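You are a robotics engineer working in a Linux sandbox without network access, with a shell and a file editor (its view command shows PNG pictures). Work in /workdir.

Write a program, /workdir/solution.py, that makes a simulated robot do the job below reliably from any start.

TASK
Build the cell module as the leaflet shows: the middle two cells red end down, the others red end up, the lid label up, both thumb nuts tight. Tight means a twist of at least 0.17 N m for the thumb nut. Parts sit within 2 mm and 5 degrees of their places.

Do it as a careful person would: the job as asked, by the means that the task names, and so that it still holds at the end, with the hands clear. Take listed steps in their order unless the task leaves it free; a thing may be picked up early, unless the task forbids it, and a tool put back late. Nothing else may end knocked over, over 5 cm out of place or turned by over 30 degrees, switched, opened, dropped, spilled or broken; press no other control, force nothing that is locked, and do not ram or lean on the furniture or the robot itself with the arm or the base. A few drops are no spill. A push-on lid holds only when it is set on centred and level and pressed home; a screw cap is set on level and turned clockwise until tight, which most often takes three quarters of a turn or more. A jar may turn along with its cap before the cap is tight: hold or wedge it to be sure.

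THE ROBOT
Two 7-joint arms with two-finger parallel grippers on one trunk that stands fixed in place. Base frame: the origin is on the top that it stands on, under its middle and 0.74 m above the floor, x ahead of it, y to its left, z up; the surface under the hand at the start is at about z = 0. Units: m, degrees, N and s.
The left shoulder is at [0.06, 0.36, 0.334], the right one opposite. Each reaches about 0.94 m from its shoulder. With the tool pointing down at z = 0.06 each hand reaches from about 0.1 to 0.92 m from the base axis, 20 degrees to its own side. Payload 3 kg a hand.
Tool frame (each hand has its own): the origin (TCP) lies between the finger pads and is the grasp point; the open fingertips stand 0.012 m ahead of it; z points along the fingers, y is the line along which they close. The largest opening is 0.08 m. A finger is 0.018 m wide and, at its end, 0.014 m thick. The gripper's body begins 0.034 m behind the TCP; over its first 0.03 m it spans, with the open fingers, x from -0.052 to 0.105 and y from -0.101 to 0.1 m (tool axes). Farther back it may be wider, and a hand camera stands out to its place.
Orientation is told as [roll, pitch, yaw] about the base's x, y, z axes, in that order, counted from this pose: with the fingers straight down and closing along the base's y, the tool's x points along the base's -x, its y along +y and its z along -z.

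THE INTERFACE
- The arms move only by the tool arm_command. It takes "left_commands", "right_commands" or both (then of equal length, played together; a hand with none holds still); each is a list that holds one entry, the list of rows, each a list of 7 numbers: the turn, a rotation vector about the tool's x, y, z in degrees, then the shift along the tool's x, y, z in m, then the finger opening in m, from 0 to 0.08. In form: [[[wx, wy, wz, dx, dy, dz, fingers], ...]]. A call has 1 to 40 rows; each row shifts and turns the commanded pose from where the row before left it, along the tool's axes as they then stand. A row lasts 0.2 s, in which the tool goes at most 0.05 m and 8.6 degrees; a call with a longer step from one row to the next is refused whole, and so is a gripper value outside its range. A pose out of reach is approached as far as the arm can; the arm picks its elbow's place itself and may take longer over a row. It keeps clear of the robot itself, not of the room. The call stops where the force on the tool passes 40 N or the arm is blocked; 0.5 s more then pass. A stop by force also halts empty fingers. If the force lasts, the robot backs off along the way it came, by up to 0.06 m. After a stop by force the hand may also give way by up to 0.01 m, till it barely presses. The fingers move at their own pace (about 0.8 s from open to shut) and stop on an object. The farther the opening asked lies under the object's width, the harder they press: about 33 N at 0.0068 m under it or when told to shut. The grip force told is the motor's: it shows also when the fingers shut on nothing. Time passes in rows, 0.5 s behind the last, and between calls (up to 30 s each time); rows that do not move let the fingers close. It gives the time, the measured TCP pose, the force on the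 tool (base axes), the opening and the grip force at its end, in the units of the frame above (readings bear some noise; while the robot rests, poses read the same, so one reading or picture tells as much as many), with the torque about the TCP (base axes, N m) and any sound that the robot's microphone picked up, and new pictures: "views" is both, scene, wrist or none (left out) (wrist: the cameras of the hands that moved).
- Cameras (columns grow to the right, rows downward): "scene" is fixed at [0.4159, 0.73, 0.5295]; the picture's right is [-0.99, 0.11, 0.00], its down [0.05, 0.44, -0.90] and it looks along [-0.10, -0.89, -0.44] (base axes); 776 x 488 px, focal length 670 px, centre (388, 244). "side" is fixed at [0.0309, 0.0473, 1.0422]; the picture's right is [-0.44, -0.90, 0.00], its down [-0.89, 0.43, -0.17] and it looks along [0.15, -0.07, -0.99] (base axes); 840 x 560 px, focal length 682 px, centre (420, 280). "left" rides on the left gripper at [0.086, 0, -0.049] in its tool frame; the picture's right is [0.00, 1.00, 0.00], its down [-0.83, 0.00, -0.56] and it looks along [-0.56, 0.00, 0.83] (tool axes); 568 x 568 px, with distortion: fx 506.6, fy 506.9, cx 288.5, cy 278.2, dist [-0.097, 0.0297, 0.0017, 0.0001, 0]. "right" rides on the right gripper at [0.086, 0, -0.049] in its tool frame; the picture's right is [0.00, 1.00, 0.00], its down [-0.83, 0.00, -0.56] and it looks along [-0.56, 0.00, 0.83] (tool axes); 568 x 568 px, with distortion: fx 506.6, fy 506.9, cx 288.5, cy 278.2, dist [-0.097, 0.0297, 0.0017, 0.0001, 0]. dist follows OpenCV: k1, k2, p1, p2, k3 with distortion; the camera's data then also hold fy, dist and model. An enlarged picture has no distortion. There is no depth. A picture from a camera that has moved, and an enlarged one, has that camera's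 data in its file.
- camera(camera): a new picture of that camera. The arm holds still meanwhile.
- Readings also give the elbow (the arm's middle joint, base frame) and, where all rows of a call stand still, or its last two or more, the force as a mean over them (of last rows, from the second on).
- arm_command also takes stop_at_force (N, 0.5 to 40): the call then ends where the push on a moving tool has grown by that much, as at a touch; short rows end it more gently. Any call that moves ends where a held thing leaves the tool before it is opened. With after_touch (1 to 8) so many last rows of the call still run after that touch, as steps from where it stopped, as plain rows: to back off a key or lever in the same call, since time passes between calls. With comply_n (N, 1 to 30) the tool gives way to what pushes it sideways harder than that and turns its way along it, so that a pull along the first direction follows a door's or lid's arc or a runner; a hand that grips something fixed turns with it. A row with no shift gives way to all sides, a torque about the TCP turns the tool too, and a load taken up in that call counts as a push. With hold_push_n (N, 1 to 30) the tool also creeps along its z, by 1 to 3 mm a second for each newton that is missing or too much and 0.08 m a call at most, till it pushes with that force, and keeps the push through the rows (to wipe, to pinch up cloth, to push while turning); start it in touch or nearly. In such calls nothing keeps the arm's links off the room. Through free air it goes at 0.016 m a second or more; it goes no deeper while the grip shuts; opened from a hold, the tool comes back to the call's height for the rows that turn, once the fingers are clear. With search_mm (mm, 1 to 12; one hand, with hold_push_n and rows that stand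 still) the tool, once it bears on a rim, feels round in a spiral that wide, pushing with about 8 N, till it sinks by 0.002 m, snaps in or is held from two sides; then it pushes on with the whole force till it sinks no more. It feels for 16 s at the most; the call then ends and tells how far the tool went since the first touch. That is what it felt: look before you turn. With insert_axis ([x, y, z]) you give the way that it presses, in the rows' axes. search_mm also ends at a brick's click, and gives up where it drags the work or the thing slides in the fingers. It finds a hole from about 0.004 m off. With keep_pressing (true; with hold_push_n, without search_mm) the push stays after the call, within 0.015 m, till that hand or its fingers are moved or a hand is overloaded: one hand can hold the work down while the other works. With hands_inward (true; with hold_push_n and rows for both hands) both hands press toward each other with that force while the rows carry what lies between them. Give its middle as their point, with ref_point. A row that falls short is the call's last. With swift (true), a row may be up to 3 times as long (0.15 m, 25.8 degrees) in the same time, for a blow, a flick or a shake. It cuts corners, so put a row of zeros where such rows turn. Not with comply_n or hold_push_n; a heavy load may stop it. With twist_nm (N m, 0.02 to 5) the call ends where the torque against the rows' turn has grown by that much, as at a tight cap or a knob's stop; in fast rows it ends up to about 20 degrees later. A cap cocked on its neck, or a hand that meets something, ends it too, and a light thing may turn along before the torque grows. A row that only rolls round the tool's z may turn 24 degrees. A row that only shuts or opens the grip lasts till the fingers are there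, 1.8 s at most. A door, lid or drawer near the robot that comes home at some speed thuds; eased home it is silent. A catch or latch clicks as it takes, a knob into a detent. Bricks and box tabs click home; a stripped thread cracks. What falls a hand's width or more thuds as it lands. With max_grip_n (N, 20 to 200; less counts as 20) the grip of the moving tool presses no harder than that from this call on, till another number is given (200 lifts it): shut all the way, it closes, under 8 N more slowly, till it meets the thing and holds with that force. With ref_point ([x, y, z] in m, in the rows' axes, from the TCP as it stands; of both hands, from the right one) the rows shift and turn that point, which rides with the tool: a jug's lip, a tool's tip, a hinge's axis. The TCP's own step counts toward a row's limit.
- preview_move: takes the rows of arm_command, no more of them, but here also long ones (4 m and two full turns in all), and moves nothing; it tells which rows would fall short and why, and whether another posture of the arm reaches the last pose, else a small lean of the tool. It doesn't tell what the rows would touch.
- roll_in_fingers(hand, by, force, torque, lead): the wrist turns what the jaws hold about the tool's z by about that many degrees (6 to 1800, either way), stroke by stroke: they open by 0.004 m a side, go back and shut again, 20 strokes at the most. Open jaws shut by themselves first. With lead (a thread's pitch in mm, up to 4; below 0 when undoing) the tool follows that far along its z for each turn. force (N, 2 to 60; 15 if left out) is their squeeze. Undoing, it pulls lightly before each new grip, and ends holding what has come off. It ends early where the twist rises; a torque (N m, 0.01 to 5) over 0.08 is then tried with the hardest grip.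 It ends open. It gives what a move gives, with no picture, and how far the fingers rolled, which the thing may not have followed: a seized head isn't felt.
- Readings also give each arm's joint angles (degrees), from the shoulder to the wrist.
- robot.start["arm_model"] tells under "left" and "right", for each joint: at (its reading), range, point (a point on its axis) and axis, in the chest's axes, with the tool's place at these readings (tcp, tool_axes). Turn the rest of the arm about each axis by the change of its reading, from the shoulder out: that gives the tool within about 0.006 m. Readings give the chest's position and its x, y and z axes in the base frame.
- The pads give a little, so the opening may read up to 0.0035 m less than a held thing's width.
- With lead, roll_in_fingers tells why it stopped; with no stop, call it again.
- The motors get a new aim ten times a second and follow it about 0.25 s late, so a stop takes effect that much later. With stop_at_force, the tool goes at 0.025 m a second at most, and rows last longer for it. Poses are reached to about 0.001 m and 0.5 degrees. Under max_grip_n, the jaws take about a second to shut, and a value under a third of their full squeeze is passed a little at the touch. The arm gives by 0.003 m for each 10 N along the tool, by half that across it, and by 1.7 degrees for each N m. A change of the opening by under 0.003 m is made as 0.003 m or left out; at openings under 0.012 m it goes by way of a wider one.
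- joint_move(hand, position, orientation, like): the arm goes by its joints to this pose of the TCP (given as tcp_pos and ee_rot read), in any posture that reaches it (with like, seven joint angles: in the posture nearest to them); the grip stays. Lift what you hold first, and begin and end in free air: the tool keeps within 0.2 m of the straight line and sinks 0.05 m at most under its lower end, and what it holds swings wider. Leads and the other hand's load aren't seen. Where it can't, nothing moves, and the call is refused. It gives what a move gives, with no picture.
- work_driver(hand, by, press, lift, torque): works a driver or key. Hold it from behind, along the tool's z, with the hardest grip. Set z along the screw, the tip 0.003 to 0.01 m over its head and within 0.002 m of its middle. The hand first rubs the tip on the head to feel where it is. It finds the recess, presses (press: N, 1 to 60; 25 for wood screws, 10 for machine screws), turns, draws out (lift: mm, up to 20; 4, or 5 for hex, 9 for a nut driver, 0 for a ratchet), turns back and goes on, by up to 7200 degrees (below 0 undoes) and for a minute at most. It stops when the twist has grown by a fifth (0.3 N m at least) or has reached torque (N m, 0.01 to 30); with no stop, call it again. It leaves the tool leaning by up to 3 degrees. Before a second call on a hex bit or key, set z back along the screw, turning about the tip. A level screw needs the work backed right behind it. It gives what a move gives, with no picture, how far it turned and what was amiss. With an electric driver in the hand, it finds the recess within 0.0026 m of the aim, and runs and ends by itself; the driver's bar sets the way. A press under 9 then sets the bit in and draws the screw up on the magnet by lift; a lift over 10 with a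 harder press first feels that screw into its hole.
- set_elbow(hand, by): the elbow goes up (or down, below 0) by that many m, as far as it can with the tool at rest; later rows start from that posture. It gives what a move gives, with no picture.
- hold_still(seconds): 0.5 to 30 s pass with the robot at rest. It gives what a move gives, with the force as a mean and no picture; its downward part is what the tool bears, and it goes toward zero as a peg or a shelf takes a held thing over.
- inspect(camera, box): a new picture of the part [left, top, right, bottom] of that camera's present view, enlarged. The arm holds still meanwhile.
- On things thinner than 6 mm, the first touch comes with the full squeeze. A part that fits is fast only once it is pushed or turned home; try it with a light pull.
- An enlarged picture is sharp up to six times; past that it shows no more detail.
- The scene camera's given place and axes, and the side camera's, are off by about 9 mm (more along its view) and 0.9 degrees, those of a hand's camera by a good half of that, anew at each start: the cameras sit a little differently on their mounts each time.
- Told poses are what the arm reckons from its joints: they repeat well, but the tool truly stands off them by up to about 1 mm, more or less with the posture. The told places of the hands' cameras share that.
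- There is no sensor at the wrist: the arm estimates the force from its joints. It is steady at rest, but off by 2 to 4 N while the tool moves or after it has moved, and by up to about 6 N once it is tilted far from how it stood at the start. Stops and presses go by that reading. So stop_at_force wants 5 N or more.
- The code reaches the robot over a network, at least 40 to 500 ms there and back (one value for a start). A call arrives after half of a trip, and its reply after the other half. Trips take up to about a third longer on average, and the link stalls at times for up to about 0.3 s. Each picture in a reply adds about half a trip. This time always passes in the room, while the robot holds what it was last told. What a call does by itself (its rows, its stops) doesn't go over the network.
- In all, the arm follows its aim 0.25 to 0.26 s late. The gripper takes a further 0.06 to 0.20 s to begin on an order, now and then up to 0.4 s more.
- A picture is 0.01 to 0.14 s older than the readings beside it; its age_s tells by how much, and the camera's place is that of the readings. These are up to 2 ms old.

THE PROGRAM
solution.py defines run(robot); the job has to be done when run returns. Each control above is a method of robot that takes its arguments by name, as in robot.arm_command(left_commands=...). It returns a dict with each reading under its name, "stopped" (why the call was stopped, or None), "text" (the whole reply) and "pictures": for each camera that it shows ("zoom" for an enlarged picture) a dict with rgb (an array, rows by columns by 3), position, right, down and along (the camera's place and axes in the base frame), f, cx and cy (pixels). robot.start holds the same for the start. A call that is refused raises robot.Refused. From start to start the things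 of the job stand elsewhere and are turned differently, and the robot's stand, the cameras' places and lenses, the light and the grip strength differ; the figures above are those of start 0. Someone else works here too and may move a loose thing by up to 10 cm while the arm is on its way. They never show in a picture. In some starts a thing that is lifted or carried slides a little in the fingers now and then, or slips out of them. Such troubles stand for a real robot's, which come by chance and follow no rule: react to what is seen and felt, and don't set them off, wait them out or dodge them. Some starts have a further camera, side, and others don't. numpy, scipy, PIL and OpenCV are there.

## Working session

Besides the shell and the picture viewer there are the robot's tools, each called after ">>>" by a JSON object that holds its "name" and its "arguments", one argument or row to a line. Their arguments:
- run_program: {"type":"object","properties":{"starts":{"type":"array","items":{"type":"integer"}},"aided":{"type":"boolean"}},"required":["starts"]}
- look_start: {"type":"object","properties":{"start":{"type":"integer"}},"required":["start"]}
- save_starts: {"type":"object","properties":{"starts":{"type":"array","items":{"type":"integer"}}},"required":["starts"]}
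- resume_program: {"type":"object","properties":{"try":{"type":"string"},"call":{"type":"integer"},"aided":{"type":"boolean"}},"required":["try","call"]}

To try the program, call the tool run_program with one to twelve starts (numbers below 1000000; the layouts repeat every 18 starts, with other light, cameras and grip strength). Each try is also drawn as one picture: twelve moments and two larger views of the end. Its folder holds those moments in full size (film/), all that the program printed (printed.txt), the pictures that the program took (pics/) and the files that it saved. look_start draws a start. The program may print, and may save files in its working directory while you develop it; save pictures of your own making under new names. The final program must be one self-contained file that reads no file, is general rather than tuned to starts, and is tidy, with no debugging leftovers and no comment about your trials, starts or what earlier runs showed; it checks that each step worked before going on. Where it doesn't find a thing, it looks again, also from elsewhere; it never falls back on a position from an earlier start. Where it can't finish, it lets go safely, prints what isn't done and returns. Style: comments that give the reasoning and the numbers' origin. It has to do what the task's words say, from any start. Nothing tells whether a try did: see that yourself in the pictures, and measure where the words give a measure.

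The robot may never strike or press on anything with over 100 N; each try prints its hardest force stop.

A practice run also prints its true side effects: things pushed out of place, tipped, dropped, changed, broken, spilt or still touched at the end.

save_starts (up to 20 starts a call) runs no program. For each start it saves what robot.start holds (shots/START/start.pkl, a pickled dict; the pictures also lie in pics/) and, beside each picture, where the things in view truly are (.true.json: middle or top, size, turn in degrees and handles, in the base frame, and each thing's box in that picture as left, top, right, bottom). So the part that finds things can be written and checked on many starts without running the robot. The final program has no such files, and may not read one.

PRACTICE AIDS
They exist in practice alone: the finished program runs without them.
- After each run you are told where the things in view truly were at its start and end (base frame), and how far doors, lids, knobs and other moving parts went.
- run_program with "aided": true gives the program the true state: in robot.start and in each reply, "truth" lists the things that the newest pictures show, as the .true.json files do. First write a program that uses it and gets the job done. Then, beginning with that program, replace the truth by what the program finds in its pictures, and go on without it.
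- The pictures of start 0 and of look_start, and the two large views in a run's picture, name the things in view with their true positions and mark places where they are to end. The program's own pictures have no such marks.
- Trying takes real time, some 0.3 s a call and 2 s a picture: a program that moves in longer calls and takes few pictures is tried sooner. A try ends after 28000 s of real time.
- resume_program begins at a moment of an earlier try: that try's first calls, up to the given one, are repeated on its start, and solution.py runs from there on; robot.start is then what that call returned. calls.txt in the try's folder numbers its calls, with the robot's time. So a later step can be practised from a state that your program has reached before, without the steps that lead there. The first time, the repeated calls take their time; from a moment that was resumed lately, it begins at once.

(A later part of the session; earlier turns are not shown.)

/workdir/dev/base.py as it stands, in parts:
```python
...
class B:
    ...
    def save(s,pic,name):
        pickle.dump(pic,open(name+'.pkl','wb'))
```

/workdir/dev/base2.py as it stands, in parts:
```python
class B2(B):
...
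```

```bash
cd /workdir && cat dev/base.py dev/base2.py > solution.py && cat >> solution.py <<'EOF'
def run(robot):
    b=B2(robot); h='left'
    st={}
    def rel(r):
        t=r.get('truth') or []
        n=[x for x in t if x['name']=='thumb nut' and x['centre'][2]>.05]; c=[x for x in t if x['name']=='cell case']
        if n and c:
            st['case']=c[0]['yaw']; st['nz']=n[0]['centre'][2]
            return 'nut %s %s case %s %s rel %s'%(n[0]['centre'],n[0]['yaw'],c[0]['centre'][:2],c[0]['yaw'],(n[0]['yaw']-c[0]['yaw'])%360)
        return ''
    def cmd(rows,tag,q=False,**k):
        l=b.last=robot.arm_command(left_commands=[rows],**k)
        s=rel(l) if 'views' in k else ''
        if not q or l['stopped']:
            print(tag,'z',l['left_tcp_pos'][2],'yaw',l['left_ee_rot'][2],'F',l['left_ft_force'],'Tz',l['left_torque'][2],'o',l['left_opening'],l['left_grip_force'],s,[x for x in l['text'].split('\n') if not x.startswith(('left','right','chest','clock','head'))] or '')
        if l['stopped'] and 'blocked' in l['stopped']: raise SystemError
    Z=lambda o:[0,0,0,0,0,0,o]
    print(rel(robot.camera(camera='side')))
    cmd([[0,0,22.5,0,0,0.001/16,0.0]]*6,'turn',views='wrist')
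    for k in range(6):
        cmd([Z(.032)]+[[0,0,-22.5,0,0,0,.032]]*12,'back',q=True)
        cmd([Z(0)]+[[0,0,22.5,0,0,0.001/16,0.0]]*12,'turn',max_grip_n=20,views='wrist')
    c0=st['case']
    done=False
    for k in range(3):
        cmd([Z(.032)]+[[0,0,-22.5,0,0,0,.032]]*12,'back',q=True)
        cmd([Z(0)],'shut',max_grip_n=20)
        for j in range(12):
            cmd([[0,0,11.25,0,0,0.001/32,0.0]]*2+[Z(0)]*3,'turn',views='wrist')
            if abs((st['case']-c0+180)%360-180)>8: done=True;break
        if done:break
    cmd([Z(.032)]+[[0,0,-22.5,0,0,0,.032]]*3,'back',q=True)
    cmd([Z(0)]*3,'shut',max_grip_n=200)
    for k in range(7):
        cmd([[0,0,0,0,0,0.001,0]]+[Z(0)]*3,'press')
    for k in range(16):
        cmd([[0,0,2,0,0,0,0]]*2+[Z(0)]*3,'twist',views='wrist')
    cmd([[0,0,0,0,0,-0.003,0]]*2+[Z(0)]*3,'relieve',views='wrist')
    cmd([Z(.032)]*3,'open',views='wrist')
EOF
```

```text
(no output)
```

>>> {"name": "resume_program", "arguments": {
  "try": "runs/005_start3",
  "call": 144,
  "aided": true
}}

```text
start 3: the program ran to its end; ended at 410 s after 63 calls; force stops 0; side effects: none; picture: runs/007_start3/film.png
truly, at the start (base frame, m): cell case middle [0.285, -0.055, 0.051], turned -91.0 degrees; battery cell middle [0.101, 0.123, 0.035], turned 79.0 degrees; battery cell middle [0.308, 0.225, 0.041], turned -97.0 degrees; battery cell middle [0.364, 0.269, 0.041], turned -97.0 degrees; battery cell middle [0.302, 0.176, 0.041], turned -97.0 degrees; battery cell middle [0.358, 0.219, 0.041], turned -97.0 degrees; battery cell middle [0.437, 0.116, 0.035], turned 167.0 degrees; contact plate middle [0.21, -0.252, 0.004], turned 65.0 degrees; module lid middle [0.358, -0.243, 0.006], turned 76.0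 degrees; thumb nut middle [0.279, 0.093, 0.007], turned -135.0 degrees; thumb nut middle [0.429, 0.012, 0.007], turned 61.0 degrees; leaflet middle [0.59, -0.085, 0.133], turned -89.0 degrees; cell block middle [0.333, 0.222, 0.012], turned -97.0 degrees
truly, at the end (base frame, m): cell case middle [0.271, -0.051, 0.051], turned -110.0 degrees; battery cell middle [0.101, 0.123, 0.035], turned 79.0 degrees; battery cell middle [0.268, -0.023, 0.039], turned -68.0 degrees; battery cell middle [0.259, -0.046, 0.039], turned -68.0 degrees; battery cell middle [0.292, -0.031, 0.039], turned -68.0 degrees; battery cell middle [0.251, -0.069, 0.039], turned 146.0 degrees; contact plate middle [0.21, -0.252, 0.004], turned 65.0 degrees; module lid middle [0.271, -0.05, 0.08], turned 69.0 degrees; thumb nut middle [0.282, 0.093, 0.007], turned -130.0 degrees; thumb nut middle [0.288, -0.005, 0.1], turned 35.0 degrees; cell block middle [0.332, 0.224, 0.012], turned -97.0 degrees; leaflet middle [0.59, -0.085, 0.133], turned -89.0 degrees
ess z 0.1045 yaw 22.8 F [-0.9, 3.2, 19.4] Tz -0.24 o 0.0239 43.2  
twist z 0.1035 yaw 19.0 F [-1.4, 2.8, 19.7] Tz -0.13 o 0.0236 43.1 nut [0.288, -0.006, 0.1] 56.0 case [0.275, -0.054] -105.0 rel 161.0 
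twist z 0.1035 yaw 15.3 F [0.5, 2.6, 15.8] Tz 0.03 o 0.0236 43.5 nut [0.288, -0.006, 0.1] 53.0 case [0.275, -0.054] -105.0 rel 158.0 
twist z 0.1034 yaw 11.3 F [-0.9, 2.0, 16.6] Tz 0.03 o 0.0236 43.2 nut [0.288, -0.007, 0.1] 49.0 case [0.275, -0.054] -106.0 rel 155.0 
twist z 0.1032 yaw 7.4 F [-0.3, 2.5, 17.2] Tz 0.21 o 0.0236 43.2 nut [0.288, -0.007, 0.1] 45.0 case [0.275, -0.054] -106.0 rel 151.0 
twist z 0.1031 yaw 3.2 F [-1.4, 2.6, 17.5] Tz 0.07 o 0.0236 43.4 nut [0.288, -0.007, 0.1] 42.0 case [0.275, -0.054] -106.0 rel 148.0 
twist z 0.1023 yaw -0.9 F [-1.1, 2.6, 14.6] Tz 0.05 o 0.0236 42.9 nut [0.288, -0.007, 0.1] 40.0 case [0.275, -0.054] -106.0 rel 146.0 
twist z 0.1018 yaw -4.8 F [0.4, 1.8, 11.8] Tz 0.03 o 0.0236 42.7 nut [0.289, -0.007, 0.1] 39.0 case [0.275, -0.054] -106.0 rel 145.0 
twist z 0.1013 yaw -8.9 F [1.6, 0.4, 10.2] Tz 0.12 o 0.0236 43.2 nut [0.289, -0.007, 0.1] 39.0 case [0.275, -0.054] -106.0 rel 145.0 
twist z 0.1013 yaw -12.6 F [1.6, 1.4, 10.7] Tz 0.04 o 0.0236 43.0 nut [0.289, -0.007, 0.1] 39.0 case [0.275, -0.054] -106.0 rel 145.0 
twist z 0.1013 yaw -16.5 F [0.3, 1.5, 10.2] Tz 0.22 o 0.0236 42.7 nut [0.289, -0.007, 0.1] 39.0 case [0.275, -0.054] -106.0 rel 145.0 
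twist z 0.1013 yaw -20.9 F [-0.8, -0.5, 10.6] Tz 0.1 o 0.0236 43.0 nut [0.288, -0.007, 0.1] 36.0 case [0.272, -0.054] -109.0 rel 145.0 
twist z 0.1013 yaw -24.5 F [0.3, 0.9, 10.7] Tz 0.32 o 0.0239 43.0 nut [0.288, -0.007, 0.1] 35.0 case [0.272, -0.053] -110.0 rel 145.0 
twist z 0.1013 yaw -28.3 F [-0.4, 1.8, 11.6] Tz 0.31 o 0.0239 42.9 nut [0.288, -0.007, 0.1] 35.0 case [0.271, -0.053] -110.0 rel 145.0 
twist z 0.1014 yaw -32.7 F [0.4, 0.3, 10.4] Tz 0.17 o 0.0239 43.7 nut [0.288, -0.007, 0.1] 35.0 case [0.271, -0.053] -110.0 rel 145.0 
twist z 0.1014 yaw -36.6 F [3.2, 0.4, 10.1] Tz 0.23 o 0.0239 43.0 nut [0.288, -0.008, 0.1] 35.0 case [0.271, -0.053] -110.0 rel 145.0 
twist z 0.1012 yaw -40.5 F [1.3, 0.6, 10.1] Tz 0.14 o 0.0239 43.3 nut [0.288, -0.008, 0.1] 35.0 case [0.271, -0.054] -110.0 rel 145.0 
relieve z 0.1039 yaw -41.3 F [-1.1, 0.8, -0.8] Tz -0.2 o 0.0239 42.8 nut [0.287, -0.007, 0.103] 35.0 case [0.271, -0.051] -110.0 rel 145.0 
open z 0.1038 yaw -41.2 F [-0.2, 0.2, -1.6] Tz -0.18 o 0.0319 0.0 nut [0.288, -0.005, 0.1] 35.0 case [0.271, -0.051] -110.0 rel 145.0
```

```bash
cd /workdir && cut -c1-200 runs/007_start3/printed.txt | head -50
```

```text
nut [0.285, -0.005, 0.106] 55.0 case [0.285, -0.054] -90.0 rel 145.0
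turn z 0.1125 yaw -179.5 F [-1.1, 3.8, 1.0] Tz -0.09 o 0.0239 21.2 nut [0.288, -0.005, 0.106] -80.0 case [0.286, -0.054] -92.0 rel 12.0 
turn z 0.1112 yaw -179.9 F [-1.1, -0.1, 0.5] Tz -0.32 o 0.0242 16.6 nut [0.285, -0.007, 0.105] 10.0 case [0.284, -0.056] -91.0 rel 101.0 
turn z 0.1104 yaw -179.8 F [-1.1, 0.6, 0.3] Tz -0.3 o 0.0242 17.0 nut [0.286, -0.006, 0.104] 101.0 case [0.285, -0.055] -91.0 rel 192.0 
turn z 0.1092 yaw -179.9 F [0.3, 1.7, 3.4] Tz -0.14 o 0.0242 17.1 nut [0.286, -0.006, 0.104] -169.0 case [0.285, -0.055] -92.0 rel 283.0 
turn z 0.1077 yaw -179.8 F [-0.3, -0.2, -0.3] Tz -0.21 o 0.0242 17.2 nut [0.286, -0.006, 0.103] -79.0 case [0.285, -0.055] -91.0 rel 12.0 
turn z 0.1065 yaw -179.9 F [0.8, 1.3, 0.1] Tz -0.02 o 0.0242 16.8 nut [0.286, -0.006, 0.102] 11.0 case [0.285, -0.055] -92.0 rel 103.0 
turn z 0.105 yaw -179.8 F [-0.8, 0.8, 1.2] Tz -0.26 o 0.0239 20.9 nut [0.286, -0.007, 0.101] 101.0 case [0.285, -0.055] -91.0 rel 192.0 
shut z 0.105 yaw 90.3 F [-0.1, 1.0, 0.6] Tz -0.35 o 0.0239 20.7  
turn z 0.1049 yaw 67.9 F [-0.3, 0.9, 0.4] Tz -0.22 o 0.0239 21.1 nut [0.286, -0.006, 0.101] 79.0 case [0.285, -0.055] -91.0 rel 170.0 
turn z 0.1048 yaw 45.1 F [0.0, 1.5, -0.4] Tz -0.24 o 0.0239 21.0 nut [0.286, -0.006, 0.101] 56.0 case [0.285, -0.055] -91.0 rel 147.0 
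turn z 0.1048 yaw 22.9 F [-1.5, 0.3, -0.4] Tz -0.42 o 0.0239 21.0 nut [0.286, -0.006, 0.101] 33.0 case [0.285, -0.055] -91.0 rel 124.0 
turn z 0.1047 yaw 0.5 F [0.7, 0.4, -0.3] Tz -0.27 o 0.0239 20.8 nut [0.286, -0.006, 0.101] 11.0 case [0.285, -0.055] -91.0 rel 102.0 
turn z 0.1047 yaw -22.3 F [1.2, 0.5, -0.6] Tz -0.25 o 0.0239 20.8 nut [0.286, -0.006, 0.101] -12.0 case [0.285, -0.055] -91.0 rel 79.0 
turn z 0.1046 yaw -44.6 F [-1.2, 0.8, -0.6] Tz -0.24 o 0.0239 21.5 nut [0.286, -0.006, 0.101] -34.0 case [0.285, -0.055] -91.0 rel 57.0 
turn z 0.1045 yaw -67.1 F [-0.5, 1.1, 0.5] Tz -0.15 o 0.0239 21.0 nut [0.286, -0.006, 0.101] -57.0 case [0.285, -0.055] -91.0 rel 34.0 
turn z 0.1045 yaw -89.8 F [-1.6, 0.9, 0.4] Tz -0.11 o 0.0239 20.6 nut [0.286, -0.006, 0.101] -79.0 case [0.285, -0.055] -92.0 rel 13.0 
turn z 0.1045 yaw -112.1 F [0.6, 0.0, 0.8] Tz -0.35 o 0.0239 21.6 nut [0.286, -0.006, 0.101] -102.0 case [0.285, -0.055] -91.0 rel 349.0 
turn z 0.1046 yaw -134.6 F [-0.5, 1.2, 0.5] Tz -0.11 o 0.0239 20.7 nut [0.287, -0.006, 0.101] -124.0 case [0.285, -0.055] -92.0 rel 328.0 
turn z 0.1047 yaw -157.4 F [-1.3, 2.2, -1.5] Tz -0.33 o 0.0239 21.2 nut [0.287, -0.006, 0.101] -147.0 case [0.285, -0.055] -92.0 rel 305.0 
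turn z 0.1047 yaw -179.6 F [-1.2, 1.9, -0.7] Tz -0.13 o 0.0239 20.3 nut [0.286, -0.006, 0.101] -169.0 case [0.285, -0.055] -92.0 rel 283.0 
shut z 0.1047 yaw 90.0 F [-1.7, 1.4, 0.7] Tz -0.04 o 0.0242 21.3  
turn z 0.1046 yaw 67.7 F [0.4, 0.5, 0.0] Tz 0.11 o 0.0242 21.1 nut [0.286, -0.006, 0.101] 169.0 case [0.285, -0.054] -92.0 rel 261.0 
turn z 0.1046 yaw 45.1 F [0.0, 1.6, 0.4] Tz -0.01 o 0.0242 21.0 nut [0.286, -0.006, 0.1] 146.0 case [0.285, -0.054] -92.0 rel 238.0 
turn z 0.1045 yaw 22.8 F [-0.5, 0.4, 0.7] Tz -0.29 o 0.0239 20.8 nut [0.287, -0.005, 0.1] 124.0 case [0.285, -0.054] -92.0 rel 216.0 
turn z 0.1051 yaw 0.1 F [-0.4, 1.1, -0.2] Tz -0.21 o 0.0239 21.0 nut [0.287, -0.006, 0.101] 101.0 case [0.285, -0.055] -92.0 rel 193.0 
turn z 0.1055 yaw -22.2 F [0.4, 2.8, 0.2] Tz -0.05 o 0.0239 20.7 nut [0.287, -0.007, 0.101] 79.0 case [0.285, -0.055] -92.0 rel 171.0 
turn z 0.1054 yaw -44.7 F [-0.2, -0.4, 0.1] Tz -0.17 o 0.0242 21.3 nut [0.287, -0.007, 0.101] 57.0 case [0.274, -0.054] -106.0 rel 163.0 
shut z 0.1051 yaw 22.8 F [0.6, 0.2, 0.7] Tz -0.21 o 0.0239 42.5  
press z 0.1047 yaw 22.9 F [0.9, 0.2, 3.0] Tz -0.19 o 0.0239 42.6  
press z 0.1047 yaw 22.8 F [-0.6, 1.3, 7.0] Tz -0.19 o 0.0239 43.4  
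press z 0.1046 yaw 22.8 F [0.9, 1.3, 9.7] Tz -0.21 o 0.0239 42.7  
press z 0.1046 yaw 22.8 F [0.3, 2.0, 12.8] Tz -0.21 o 0.0239 43.2  
press z 0.1046 yaw 22.8 F [-0.4, 2.9, 16.4] Tz -0.22 o 0.0239 43.2  
press z 0.1045 yaw 22.8 F [-1.1, 3.6, 19.7] Tz -0.22 o 0.0239 42.9  
press z 0.1045 yaw 22.8 F [-0.9, 3.2, 19.4] Tz -0.24 o 0.0239 43.2  
twist z 0.1035 yaw 19.0 F [-1.4, 2.8, 19.7] Tz -0.13 o 0.0236 43.1 nut [0.288, -0.006, 0.1] 56.0 case [0.275, -0.054] -105.0 rel 161.0 
twist z 0.1035 yaw 15.3 F [0.5, 2.6, 15.8] Tz 0.03 o 0.0236 43.5 nut [0.288, -0.006, 0.1] 53.0 case [0.275, -0.054] -105.0 rel 158.0 
twist z 0.1034 yaw 11.3 F [-0.9, 2.0, 16.6] Tz 0.03 o 0.0236 43.2 nut [0.288, -0.007, 0.1] 49.0 case [0.275, -0.054] -106.0 rel 155.0 
twist z 0.1032 yaw 7.4 F [-0.3, 2.5, 17.2] Tz 0.21 o 0.0236 43.2 nut [0.288, -0.007, 0.1] 45.0 case [0.275, -0.054] -106.0 rel 151.0 
twist z 0.1031 yaw 3.2 F [-1.4, 2.6, 17.5] Tz 0.07 o 0.0236 43.4 nut [0.288, -0.007, 0.1] 42.0 case [0.275, -0.054] -106.0 rel 148.0 
twist z 0.1023 yaw -0.9 F [-1.1, 2.6, 14.6] Tz 0.05 o 0.0236 42.9 nut [0.288, -0.007, 0.1] 40.0 case [0.275, -0.054] -106.0 rel 146.0 
twist z 0.1018 yaw -4.8 F [0.4, 1.8, 11.8] Tz 0.03 o 0.0236 42.7 nut [0.289, -0.007, 0.1] 39.0 case [0.275, -0.054] -106.0 rel 145.0 
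twist z 0.1013 yaw -8.9 F [1.6, 0.4, 10.2] Tz 0.12 o 0.0236 43.2 nut [0.289, -0.007, 0.1] 39.0 case [0.275, -0.054] -106.0 rel 145.0 
twist z 0.1013 yaw -12.6 F [1.6, 1.4, 10.7] Tz 0.04 o 0.0236 43.0 nut [0.289, -0.007, 0.1] 39.0 case [0.275, -0.054] -106.0 rel 145.0 
twist z 0.1013 yaw -16.5 F [0.3, 1.5, 10.2] Tz 0.22 o 0.0236 42.7 nut [0.289, -0.007, 0.1] 39.0 case [0.275, -0.054] -106.0 rel 145.0 
twist z 0.1013 yaw -20.9 F [-0.8, -0.5, 10.6] Tz 0.1 o 0.0236 43.0 nut [0.288, -0.007, 0.1] 36.0 case [0.272, -0.054] -109.0 rel 145.0 
twist z 0.1013 yaw -24.5 F [0.3, 0.9, 10.7] Tz 0.32 o 0.0239 43.0 nut [0.288, -0.007, 0.1] 35.0 case [0.272, -0.053] -110.0 rel 145.0 
twist z 0.1013 yaw -28.3 F [-0.4, 1.8, 11.6] Tz 0.31 o 0.0239 42.9 nut [0.288, -0.007, 0.1] 35.0 case [0.271, -0.053] -110.0 rel 145.0 
twist z 0.1014 yaw -32.7 F [0.4, 0.3, 10.4] Tz 0.17 o 0.0239 43.7 nut [0.288, -0.007, 0.1] 35.0 case [0.271, -0.053] -110.0 rel 145.0 
```

View /workdir/runs/007_start3/film.png

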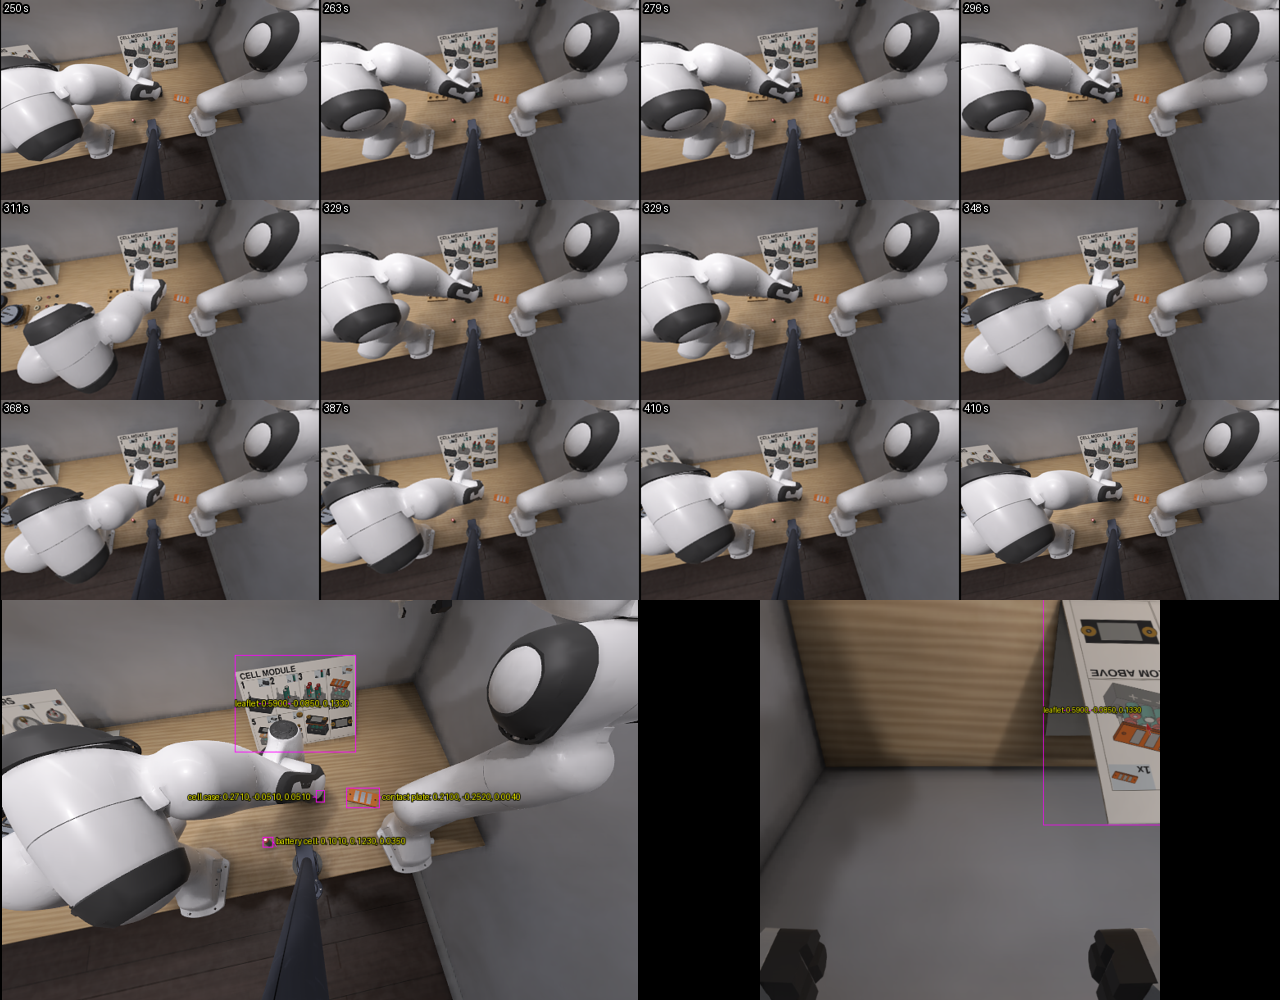

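```bash
cd /workdir && python3 -c "
import pickle,numpy as np
s=pickle.load(open('shots/0/start.pkl','rb'))
am=s['arm_model']
print(type(am),am.keys())
for h in ('left','right'):
    print(h,am[h].keys())
    for k,v in am[h].items():
        if isinstance(v,list) and isinstance(v[0],dict):
            for j in v: print('  ',j)
        else: print('  ',k,v)
print([k for k in s])
s=pickle.load(open('shots/3/start.pkl','rb'));print([k for k in s]); print(s['text'][:1500])
"; cat dev/fit0.py
```

```text
<class 'dict'> dict_keys(['left', 'right'])
left dict_keys(['at', 'range', 'point', 'axis', 'slides', 'tcp', 'tool_axes'])
   at [11.89, 7.18, 5.29, 120.81, -0.81, 52.01, 17.67]
   range [[-164.0, 164.0], [-99.0, 99.0], [-164.0, 164.0], [6.0, 174.0], [-164.0, 164.0], [-33.0, 179.0], [-209.0, 119.0]]
   point [[0.06, 0.36, 0.0], [0.06, 0.36, 0.0], [0.0987, 0.3519, 0.3136], [0.1769, 0.3276, 0.3033], [0.5141, 0.2216, 0.1321], [0.5141, 0.2216, 0.1321], [0.598, 0.1949, 0.0252]]
   axis [[0.0, 0.0, -1.0], [0.2061, 0.9785, 0.0], [-0.1224, 0.0258, -0.9922], [0.2946, 0.9555, -0.0115], [-0.7514, 0.2391, 0.6151], [0.3029, 0.953, -0.0004], [-0.0004, 0.0006, 1.0]]
   slides [False, False, False, False, False, False, False]
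   tcp [0.598, 0.1948, -0.0748]
   tool_axes [[-1.0, -0.0007, -0.0004], [-0.0007, 1.0, -0.0006], [0.0004, -0.0006, -1.0]]
right dict_keys(['at', 'range', 'point', 'axis', 'slides', 'tcp', 'tool_axes'])
   at [0.9, -8.88, -0.04, 132.7, -0.01, 56.23, 0.9]
   range [[-164.0, 164.0], [-99.0, 99.0], [-164.0, 164.0], [6.0, 174.0], [-164.0, 164.0], [-33.0, 179.0], [-209.0, 119.0]]
   point [[0.06, -0.36, 0.0], [0.06, -0.36, 0.0], [0.0112, -0.3608, 0.3123], [0.0927, -0.3595, 0.325], [0.4576, -0.3541, 0.1798], [0.4576, -0.3541, 0.1798], [0.5455, -0.3527, 0.0727]]
   axis [[0.0, 0.0, 1.0], [-0.0156, 0.9999, 0.0], [-0.1543, -0.0024, 0.988], [-0.015, 0.9999, 0.0001], [0.8307, 0.0125, -0.5566], [-0.0151, 0.9999, -0.0001], [-0.0009, -0.0001, -1.0]]
   slides [False, False, False, False, False, False, False]
   tcp [0.5454, -0.3527, -0.0273]
   tool_axes [[-1.0, 0.0006, 0.0009], [0.0006, 1.0, -0.0001], [-0.0009, -0.0001, -1.0]]
['stopped', 'text', 'clock', 'left_tcp_pos', 'left_ee_rot', 'left_ft_force', 'left_torque', 'left_opening', 'left_grip_force', 'left_joint angles', 'left_elbow', 'right_tcp_pos', 'right_ee_rot', 'right_ft_force', 'right_torque', 'right_opening', 'right_grip_force', 'right_joint angles', 'right_elbow', 'chest position', 'chest axes', 'pictures', 'arm_model']
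['stopped', 'text', 'clock', 'left_tcp_pos', 'left_ee_rot', 'left_ft_force', 'left_torque', 'left_opening', 'left_grip_force', 'left_joint angles', 'left_elbow', 'right_tcp_pos', 'right_ee_rot', 'right_ft_force', 'right_torque', 'right_opening', 'right_grip_force', 'right_joint angles', 'right_elbow', 'chest position', 'chest axes', 'head pan, tilt', 'pictures', 'arm_model']
clock: 0.0
left_tcp_pos: [0.5333, 0.3287, 0.2599]
left_ee_rot: [0.0, 0.0, 0.1]
left_ft_force: [0.0, 0.0, 0.0]
left_torque: [0.0, 0.0, 0.0]
left_opening: 0.08
left_grip_force: 0.0
left_joint angles: [-0.8, -7.0, 4.6, 138.2, 0.7, 48.8, 3.3]
left_elbow: [0.103, 0.354, 0.6578]
right_tcp_pos: [0.5435, -0.1638, 0.2942]
right_ee_rot: [0.0, 0.0, -0.1]
right_ft_force: [0.0, 0.0, 0.0]
right_torque: [0.0, 0.0, 0.0]
right_opening: 0.08
right_grip_force: 0.2
right_joint angles: [16.4, -2.0, 5.7, 126.8, 0.2, 55.2, 22.0]
right_elbow: [0.1259, -0.3318, 0.6531]
chest position: [-0.0001, 0.0002, 0.3339]
chest axes: [[1.0, 0.0004, 0.0], [-0.0004, 1.0, 0.0], [0.0, 0.0, 1.0]]
head pan, tilt: [-11.6, 68.3]
import sys; sys.path.insert(0,'dev')
from base import *
from scipy.optimize import least_squares
from scipy.ndimage import map_coordinates
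class V:
    def __init__(s,pic):
        s.rgb=pic['rgb']; s.p0=np.array(pic['position'],float)
        C=np.stack([pic['right'],pic['down'],pic['along']],1); u,_,vt=np.linalg.svd(C); s.C0=u@vt
        s.f=np.array([pic['f'],pic.get('fy',pic['f'])]); s.c=np.array([pic['cx'],pic['cy']]); s.d=pic.get('dist',np.zeros(5))
        s.img=cv2.GaussianBlur(s.rgb.astype(np.float32),(0,0),0.7)
        s.mount(np.zeros(6))
    def mount(s,m):
        s.C=s.C0@Rot.from_rotvec(m[:3]).as_matrix(); s.p=s.p0+s.C0@m[3:6]
    def project(s,P):
        q=(P-s.p)@s.C; x=q[...,0]/q[...,2]; y=q[...,1]/q[...,2]; k1,k2,p1,p2,k3=s.d
        r=x*x+y*y; g=1+r*(k1+r*(k2+r*k3))
        return np.stack([x*g+2*p1*x*y+p2*(r+2*x*x),y*g+p1*(r+2*y*y)+2*p2*x*y],-1)*s.f+s.c
    def search(s,uv,n,rng,pol):
        t=np.arange(-rng-1,rng+1.01,0.5); tg=np.stack([-n[:,1],n[:,0]],1)
        prof=0
        for a in(-1.5,0,1.5):
            pts=(uv+a*tg)[:,None]+t[None,:,None]*n[:,None]
            prof=prof+cv2.remap(s.img,pts[...,0].astype(np.float32)-PO,pts[...,1].astype(np.float32)-PO,cv2.INTER_LINEAR,borderMode=cv2.BORDER_REPLICATE)/3
        g=prof[:,2:]-prof[:,:-2]; t=t[1:-1]
        m=np.linalg.norm(g,axis=2)/np.sqrt(prof[:,1:-1].mean(2)+10)
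        m=np.where(pol[:,None]*g.sum(2)<0,0,m)
        k=np.argmax(m[:,1:-1]*np.exp(-.5*(t[1:-1]/(rng))**2),1)+1; i=np.arange(len(k))
        a,b,c=m[i,k-1],m[i,k],m[i,k+1]
        ok=(b>=a)&(b>=c)&(b>0.4)
        off=t[k]+0.25*(a-c)/np.minimum(a-2*b+c,-1e-6)
        h,w=s.rgb.shape[:2]
        ok&=(uv[:,0]>4)&(uv[:,0]<w-4)&(uv[:,1]>4)&(uv[:,1]<h-4)&~((uv[:,1]>420)&((uv[:,0]<130)|(uv[:,0]>440)))
        return np.where(ok,off,0),ok,b
PO=0.0
def seg(a,b,n):
    t=(np.arange(n)+.5)/n; a=np.array(a,float);b=np.array(b,float)
    return a+t[:,None]*(b-a),np.tile((b-a)/np.linalg.norm(b-a),(n,1))
def circ(c,r,n):
    a=np.arange(n)*2*np.pi/n; u=np.stack([np.cos(a),np.sin(a),0*a],1)
    return np.array(c)+r*u,np.stack([-u[:,1],u[:,0],0*a],1),u
def box(L,W,z0,z1,eye):
    out=[]; cs=[(L/2,-W/2),(L/2,W/2),(-L/2,W/2),(-L/2,-W/2)]; ns=[(1,0),(0,1),(-1,0),(0,-1)]
    vis=[np.dot(eye[:2]-np.array(cs[i]),ns[i])>0.0 for i in range(4)]
    cl=[np.dot(eye[:2]-np.array(cs[i]),ns[i])>0.02 for i in range(4)]
    for i in range(4):
        a,b=cs[i],cs[(i+1)%4]; n=20 if i%2 else 10
        P,T=seg((*a,z1),(*b,z1),n); out.append((P,T,np.full(n,cl[i] or not vis[i]),'top' if vis[i] else 'sil'))
        P,T=seg((*a,z0),(*b,z0),n); out.append((P,T,np.full(n,cl[i]),'bot'))
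        P,T=seg((*b,z0),(*b,z1),6); out.append((P,T,np.full(6,vis[i]!=vis[(i+1)%4] and (cl[i] or cl[(i+1)%4]) and z1-z0>.02),'vert'))
    return out
def cyl(c,r,z0,z1,eye,n,tag):
    d=eye[:2]-c; D=np.linalg.norm(d); a=np.arctan2(d[1],d[0]); b=np.arccos(min(1,r/D)); out=[]
    for sg in(-1,1):
        q=c+r*np.array([np.cos(a+sg*b),np.sin(a+sg*b)]); P,T=seg((*q,z0),(*q,z1),n); out.append((P,T,np.full(n,D>0.03),tag))
    return out
def case(d,eye):
    out=box(d['L'],d['W'],0,d['H'],eye)
    for i in(-1,0,1):
        for j in(-.5,.5):
            c=np.array([i*d['px'],j*d['py'],d['H']])
            P,T,u=circ(c,d['ro'],16); e=eye-P; e/=np.linalg.norm(e,axis=1)[:,None]
            out.append((P,T,(u*e).sum(1)>0.3,'rim'))
            P,T,u=circ(c-[0,0,d['ch']],d['ri'],16); out.append((P,T,(u*e).sum(1)<-0.2,'bore'))
    for sx in(-1,1):
        c=np.array([sx*d['post'],0])
        out+=cyl(c,d['rs'],d['H']+.003,d['zs']-.002,eye,8,'sleeve')+cyl(c,d['rp'],d['zs']+.006,d['zp']-.003,eye,8,'post')
        P,T,u=circ([*c,d['zs']],d['rs'],16); e=eye-P; e/=np.linalg.norm(e,axis=1)[:,None]; k=(u*e).sum(1)/np.linalg.norm(e[:,:2],axis=1)
        out.append((P,T,(k>-0.6)&(k<0),'shoulder'))
        P,T,u=circ([*c,d['zp']],d['rt'],12); out.append((P,T,np.full(12,True),'tip'))
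    return out
def slab(d,eye):
    out=box(d['L'],d['W'],0,d['H'],eye)
    for sx in(-1,1):
        P,T,u=circ([sx*d['post'],0,d['H']],d['rh'],16); out.append((P,T,np.full(16,True),'hole'))
    if 'lL' in d:
        cs=[(d['lL']/2,-d['lW']/2),(d['lL']/2,d['lW']/2),(-d['lL']/2,d['lW']/2),(-d['lL']/2,-d['lW']/2)]
        for i in range(4):
            P,T=seg((*cs[i],d['H']),(*cs[(i+1)%4],d['H']),10); out.append((P,T,np.full(10,True),'label'))
    if 'sL' in d:
      for k in(-1,0,1):
        cs=np.array([(d['sL']/2,-d['sW']/2),(d['sL']/2,d['sW']/2),(-d['sL']/2,d['sW']/2),(-d['sL']/2,-d['sW']/2)])+[k*d['sp'],0]
        for i in range(4):
            P,T=seg((*cs[i],d['H']),(*cs[(i+1)%4],d['H']),5); out.append((P,T,np.full(5,True),'strip'))
    return out
def nut(d,eye):
    out=[]
    P,T,u=circ([0,0,d['H']],d['r'],24); out.append((P,T,np.full(24,True),'top'))
    P,T,u=circ([0,0,d['H']],d['rh'],12); out.append((P,T,np.full(12,True),'hole'))
    P,T,u=circ([0,0,d['z0']],d['r'],24); e=eye-P; e/=np.linalg.norm(e,axis=1)[:,None]; out.append((P,T,(u*e).sum(1)>.25,'bot'))
    return out
def cellup(d,eye):
    out=cyl(np.zeros(2),d['r'],.025,.065,eye,10,'side')
    P,T,u=circ([0,0,d['H']],d['rb'],16); out.append((P,T,np.full(16,True),'button'))
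    P,T,u=circ([0,0,d['H']-d['c']],d['r'],24); e=eye-P; e/=np.linalg.norm(e,axis=1)[:,None]; out.append((P,T,(u*e).sum(1)<0,'far'))
    if 'zr' in d:
        P,T,u=circ([0,0,d['zr']],d['r'],24); e=eye-P; e/=np.linalg.norm(e,axis=1)[:,None]; out.append((P,T,(u*e).sum(1)>0.2,'band'))
    return out
def flat(o): return np.vstack([x[0] for x in o]),np.vstack([x[1] for x in o]),np.concatenate([x[2] for x in o]),np.concatenate([[x[3]]*len(x[0]) for x in o])
def Rz(a): return np.array([[np.cos(a),-np.sin(a),0],[np.sin(a),np.cos(a),0],[0,0,1]])
```

```bash
mkdir -p /workdir/src && cd /workdir && cat > dev/kin0.py <<'EOF'
import numpy as np
from scipy.spatial.transform import Rotation
DOWN=np.diag([-1.,1.,-1.])
def rot_of(rpy): return Rotation.from_euler('xyz',rpy,degrees=True).as_matrix()@DOWN
def turn(axis,a):
    a=np.asarray(a,float); R=np.zeros(a.shape+(3,3)); i,j=(axis+1)%3,(axis+2)%3
    R[...,axis,axis]=1; R[...,i,i]=R[...,j,j]=np.cos(a); R[...,j,i]=np.sin(a); R[...,i,j]=-np.sin(a); return R
DH=[(0,.333,0),(0,0,-90),(0,.316,90),(.0825,0,90),(-.0825,.384,-90),(0,0,90),(.088,0,90)]
FL=turn(2,np.radians(135))
def std(h,r):
    s=1 if h=='right' else -1
    return np.radians(np.array([s,1,s,-1,s,-1,s])*r+np.array([0,0,0,0,0,180,45]))
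def frames(base,q):
    q=np.atleast_2d(q); R=np.tile(np.eye(3),(len(q),1,1)); p=np.tile(base,(len(q),1)); out=[]
    for i,(a,d,al) in enumerate(DH):
        X=turn(0,np.radians(al)); p=p+R@(np.array([a,0,0])+X[:,2]*d); R=R@X@turn(2,q[:,i]); out.append((p,R))
    out.append((p+.207*R[:,:,2],R@FL)); return out
if __name__=='__main__':
    import pickle
    for k in range(0,18,3):
        s=pickle.load(open(f'shots/{k}/start.pkl','rb'))
        for h in('left','right'):
            F=frames(np.array([.06,.36 if h=='left' else -.36,.001]),std(h,np.array(s[h+'_joint angles'])))
            p,R=F[-1]; print(k,h,np.round((p[0]-s[h+'_tcp_pos'])*1000,1),np.round(np.degrees(Rotation.from_matrix(R[0].T@rot_of(s[h+'_ee_rot'])).as_rotvec()),1),np.round((F[3][0][0]-s[h+'_elbow'])*1000,1),s['arm_model'][h]['range'][6])
EOF
python3 dev/kin0.py
python3 - <<'EOF'
from PIL import Image
import pickle
ims=[]
for k in (0,4,5,7,8,9):
    s=pickle.load(open(f'/workdir/shots/{k}/start.pkl','rb')); ims.append(Image.fromarray(s['pictures']['scene']['rgb']))
W=Image.new('RGB',(776*2,488*3))
for i,m in enumerate(ims): W.paste(m,(776*(i%2),488*(i//2)))
W.save('/workdir/v/m.png')
EOF
```

```text
0 left [ 0.1 -0.5 -0.2] [-0.  0.  0.] [ 0.1 -0.3  0.3] [-209.0, 119.0]
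0 right [0.1 0.3 0.1] [-0.   0.1  0. ] [-0.4  0.5 -0. ] [-209.0, 119.0]
3 left [ 0.3 -0.3 -0.3] [ 0.  -0.  -0.1] [ 0.2 -0.  -0.1] [-209.0, 119.0]
3 right [-0.1  0.4 -0. ] [-0.   0.   0.1] [-0.1 -0.3 -0.4] [-209.0, 119.0]
6 left [-0.1 -0.1 -0.7] [-0.  -0.1 -0. ] [ 0.2 -0.4 -0.2] [-209.0, 119.0]
6 right [-0.4  0.2 -0.3] [-0.1 -0.1  0.1] [-0.   0.6 -0.4] [-209.0, 119.0]
9 left [-0.3 -0.8 -0.2] [ 0.  -0.1 -0. ] [-0.   0.2  0.1] [-209.0, 119.0]
9 right [-0.  -0.1 -0.3] [ 0.  -0.  -0.1] [-0.2  0.2  0.3] [-209.0, 119.0]
12 left [-0.1  0.  -0.6] [-0. -0. -0.] [ 0.  -0.2 -0.1] [-209.0, 119.0]
12 right [0.3 0.2 0.5] [-0.   0.1 -0. ] [ 0.1 -0.4 -0.2] [-209.0, 119.0]
15 left [-0.  -0.3  0.4] [ 0.  0. -0.] [-0.2  0.2  0.2] [-209.0, 119.0]
15 right [-0.3  0.6  0.1] [ 0.1  0.  -0. ] [-0.7  0.7 -0.3] [-209.0, 119.0]
```

View /workdir/v/m.png

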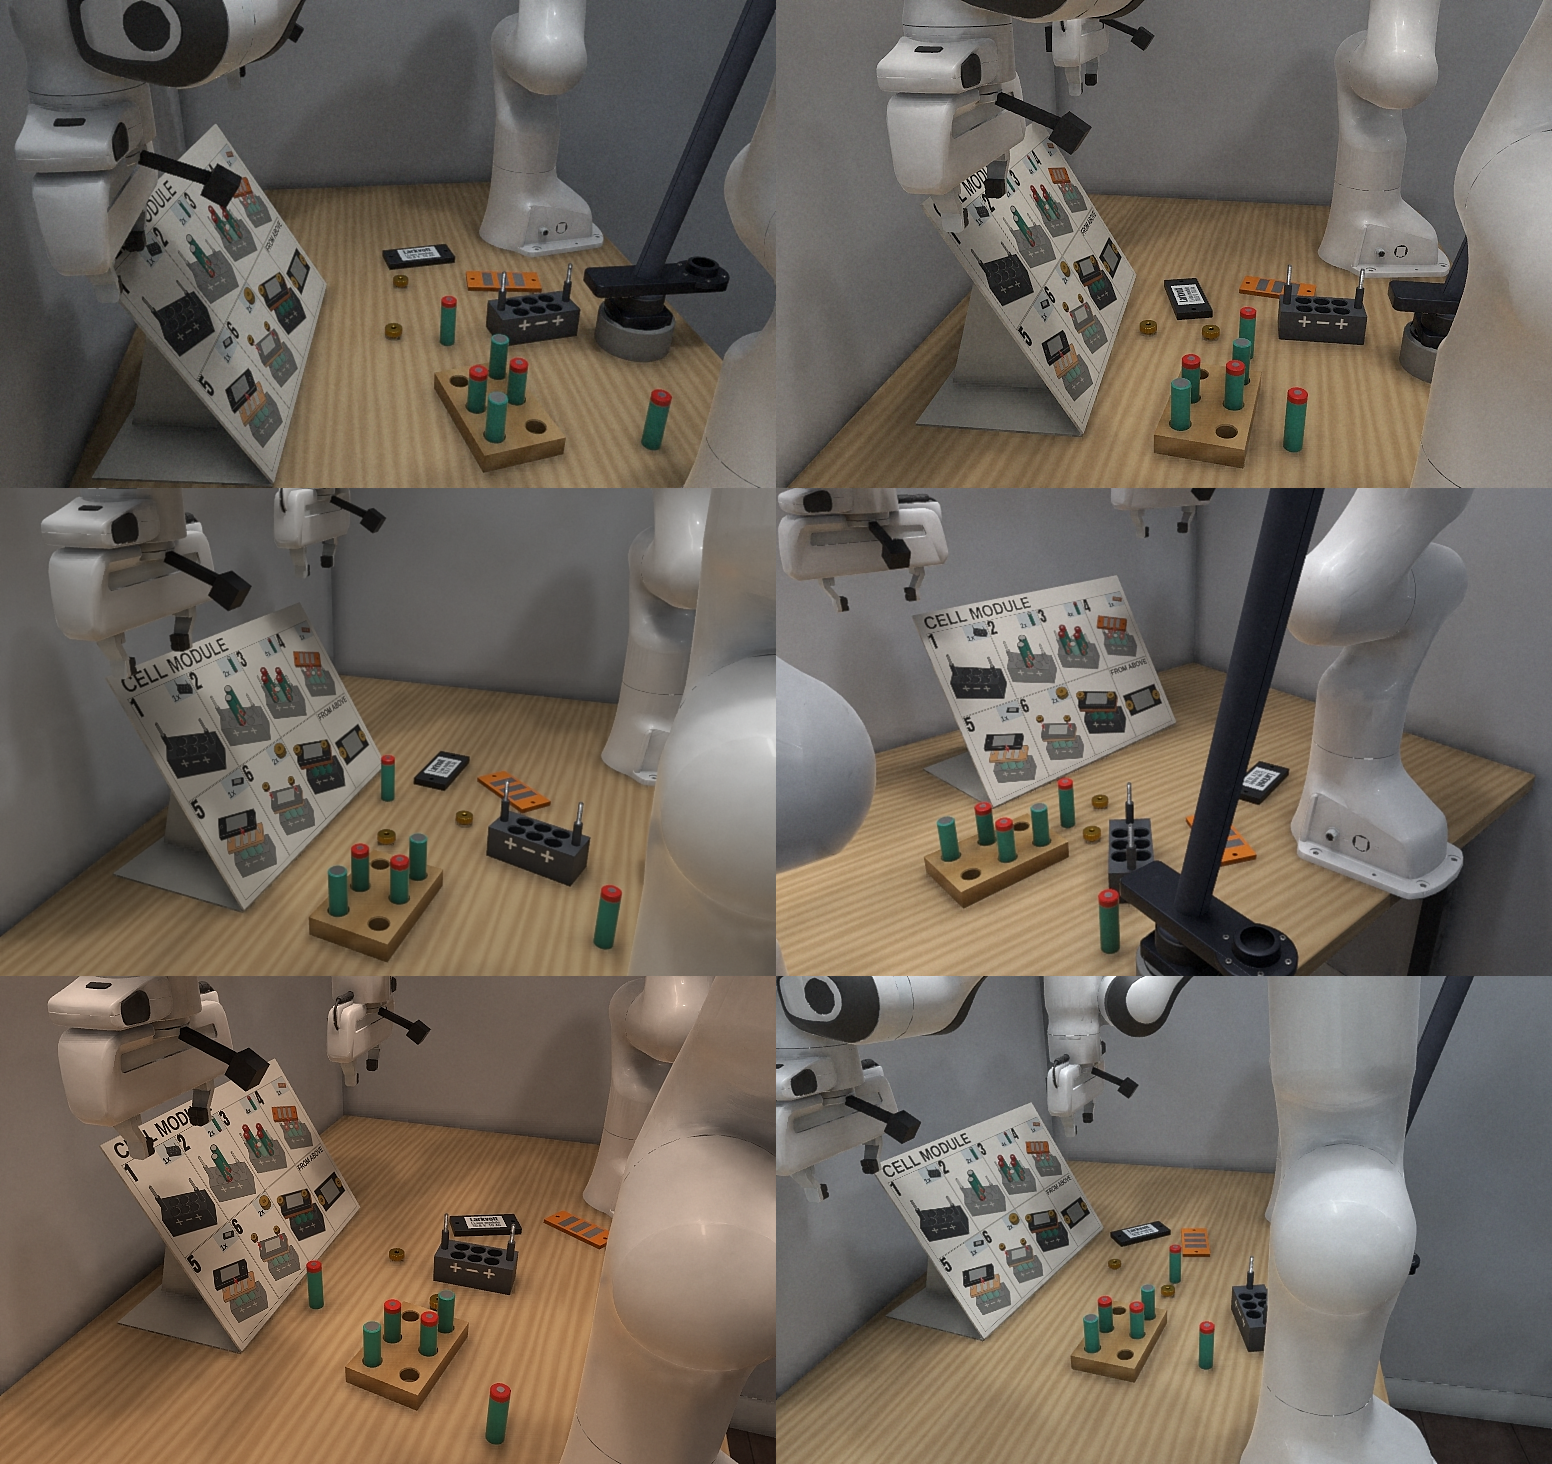

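```bash
cd /workdir && cat > dev/rect.py <<'EOF'
import pickle,numpy as np,cv2
def proj(pic,P):
    C=np.stack([pic['right'],pic['down'],pic['along']],1); q=(P-np.array(pic['position']))@C
    x=q[...,0]/q[...,2];y=q[...,1]/q[...,2]
    return np.stack([x*pic['f']+pic['cx'],y*pic['f']+pic['cy']],-1),q[...,2]>0
tiles=[]
for k in range(18):
    s=pickle.load(open(f'shots/{k}/start.pkl','rb'))
    xs=np.arange(.95,-.25,-.004); ys=np.arange(.3,-1.5,-.004)
    X,Y=np.meshgrid(xs,ys,indexing='ij'); P=np.stack([X,Y,0*X],-1)
    uv,ok=proj(s['pictures']['scene'],P)
    im=cv2.remap(s['pictures']['scene']['rgb'],uv[...,0].astype('f4'),uv[...,1].astype('f4'),cv2.INTER_LINEAR); im[~ok]=0
    im=np.clip(im*1.3,0,255).astype('u1')
    for y in(-.6,-.8,-1.0): cv2.line(im,(int((.3-y)/.004),0),(int((.3-y)/.004),400),(0,255,255) if y==-.6 else (0,120,255),1)
    for x in(0,.7): cv2.line(im,(0,int((.95-x)/.004)),(500,int((.95-x)/.004)),(0,255,0),1)
    cv2.putText(im,str(k),(5,25),0,.9,(255,255,0),2)
    tiles.append(im)
tiles+= [0*tiles[0]]*2
cv2.imwrite('v/m.png',np.vstack([np.hstack(tiles[i:i+4]) for i in range(0,20,4)])[...,::-1])
EOF
python3 dev/rect.py
```

```text
(no output)
```

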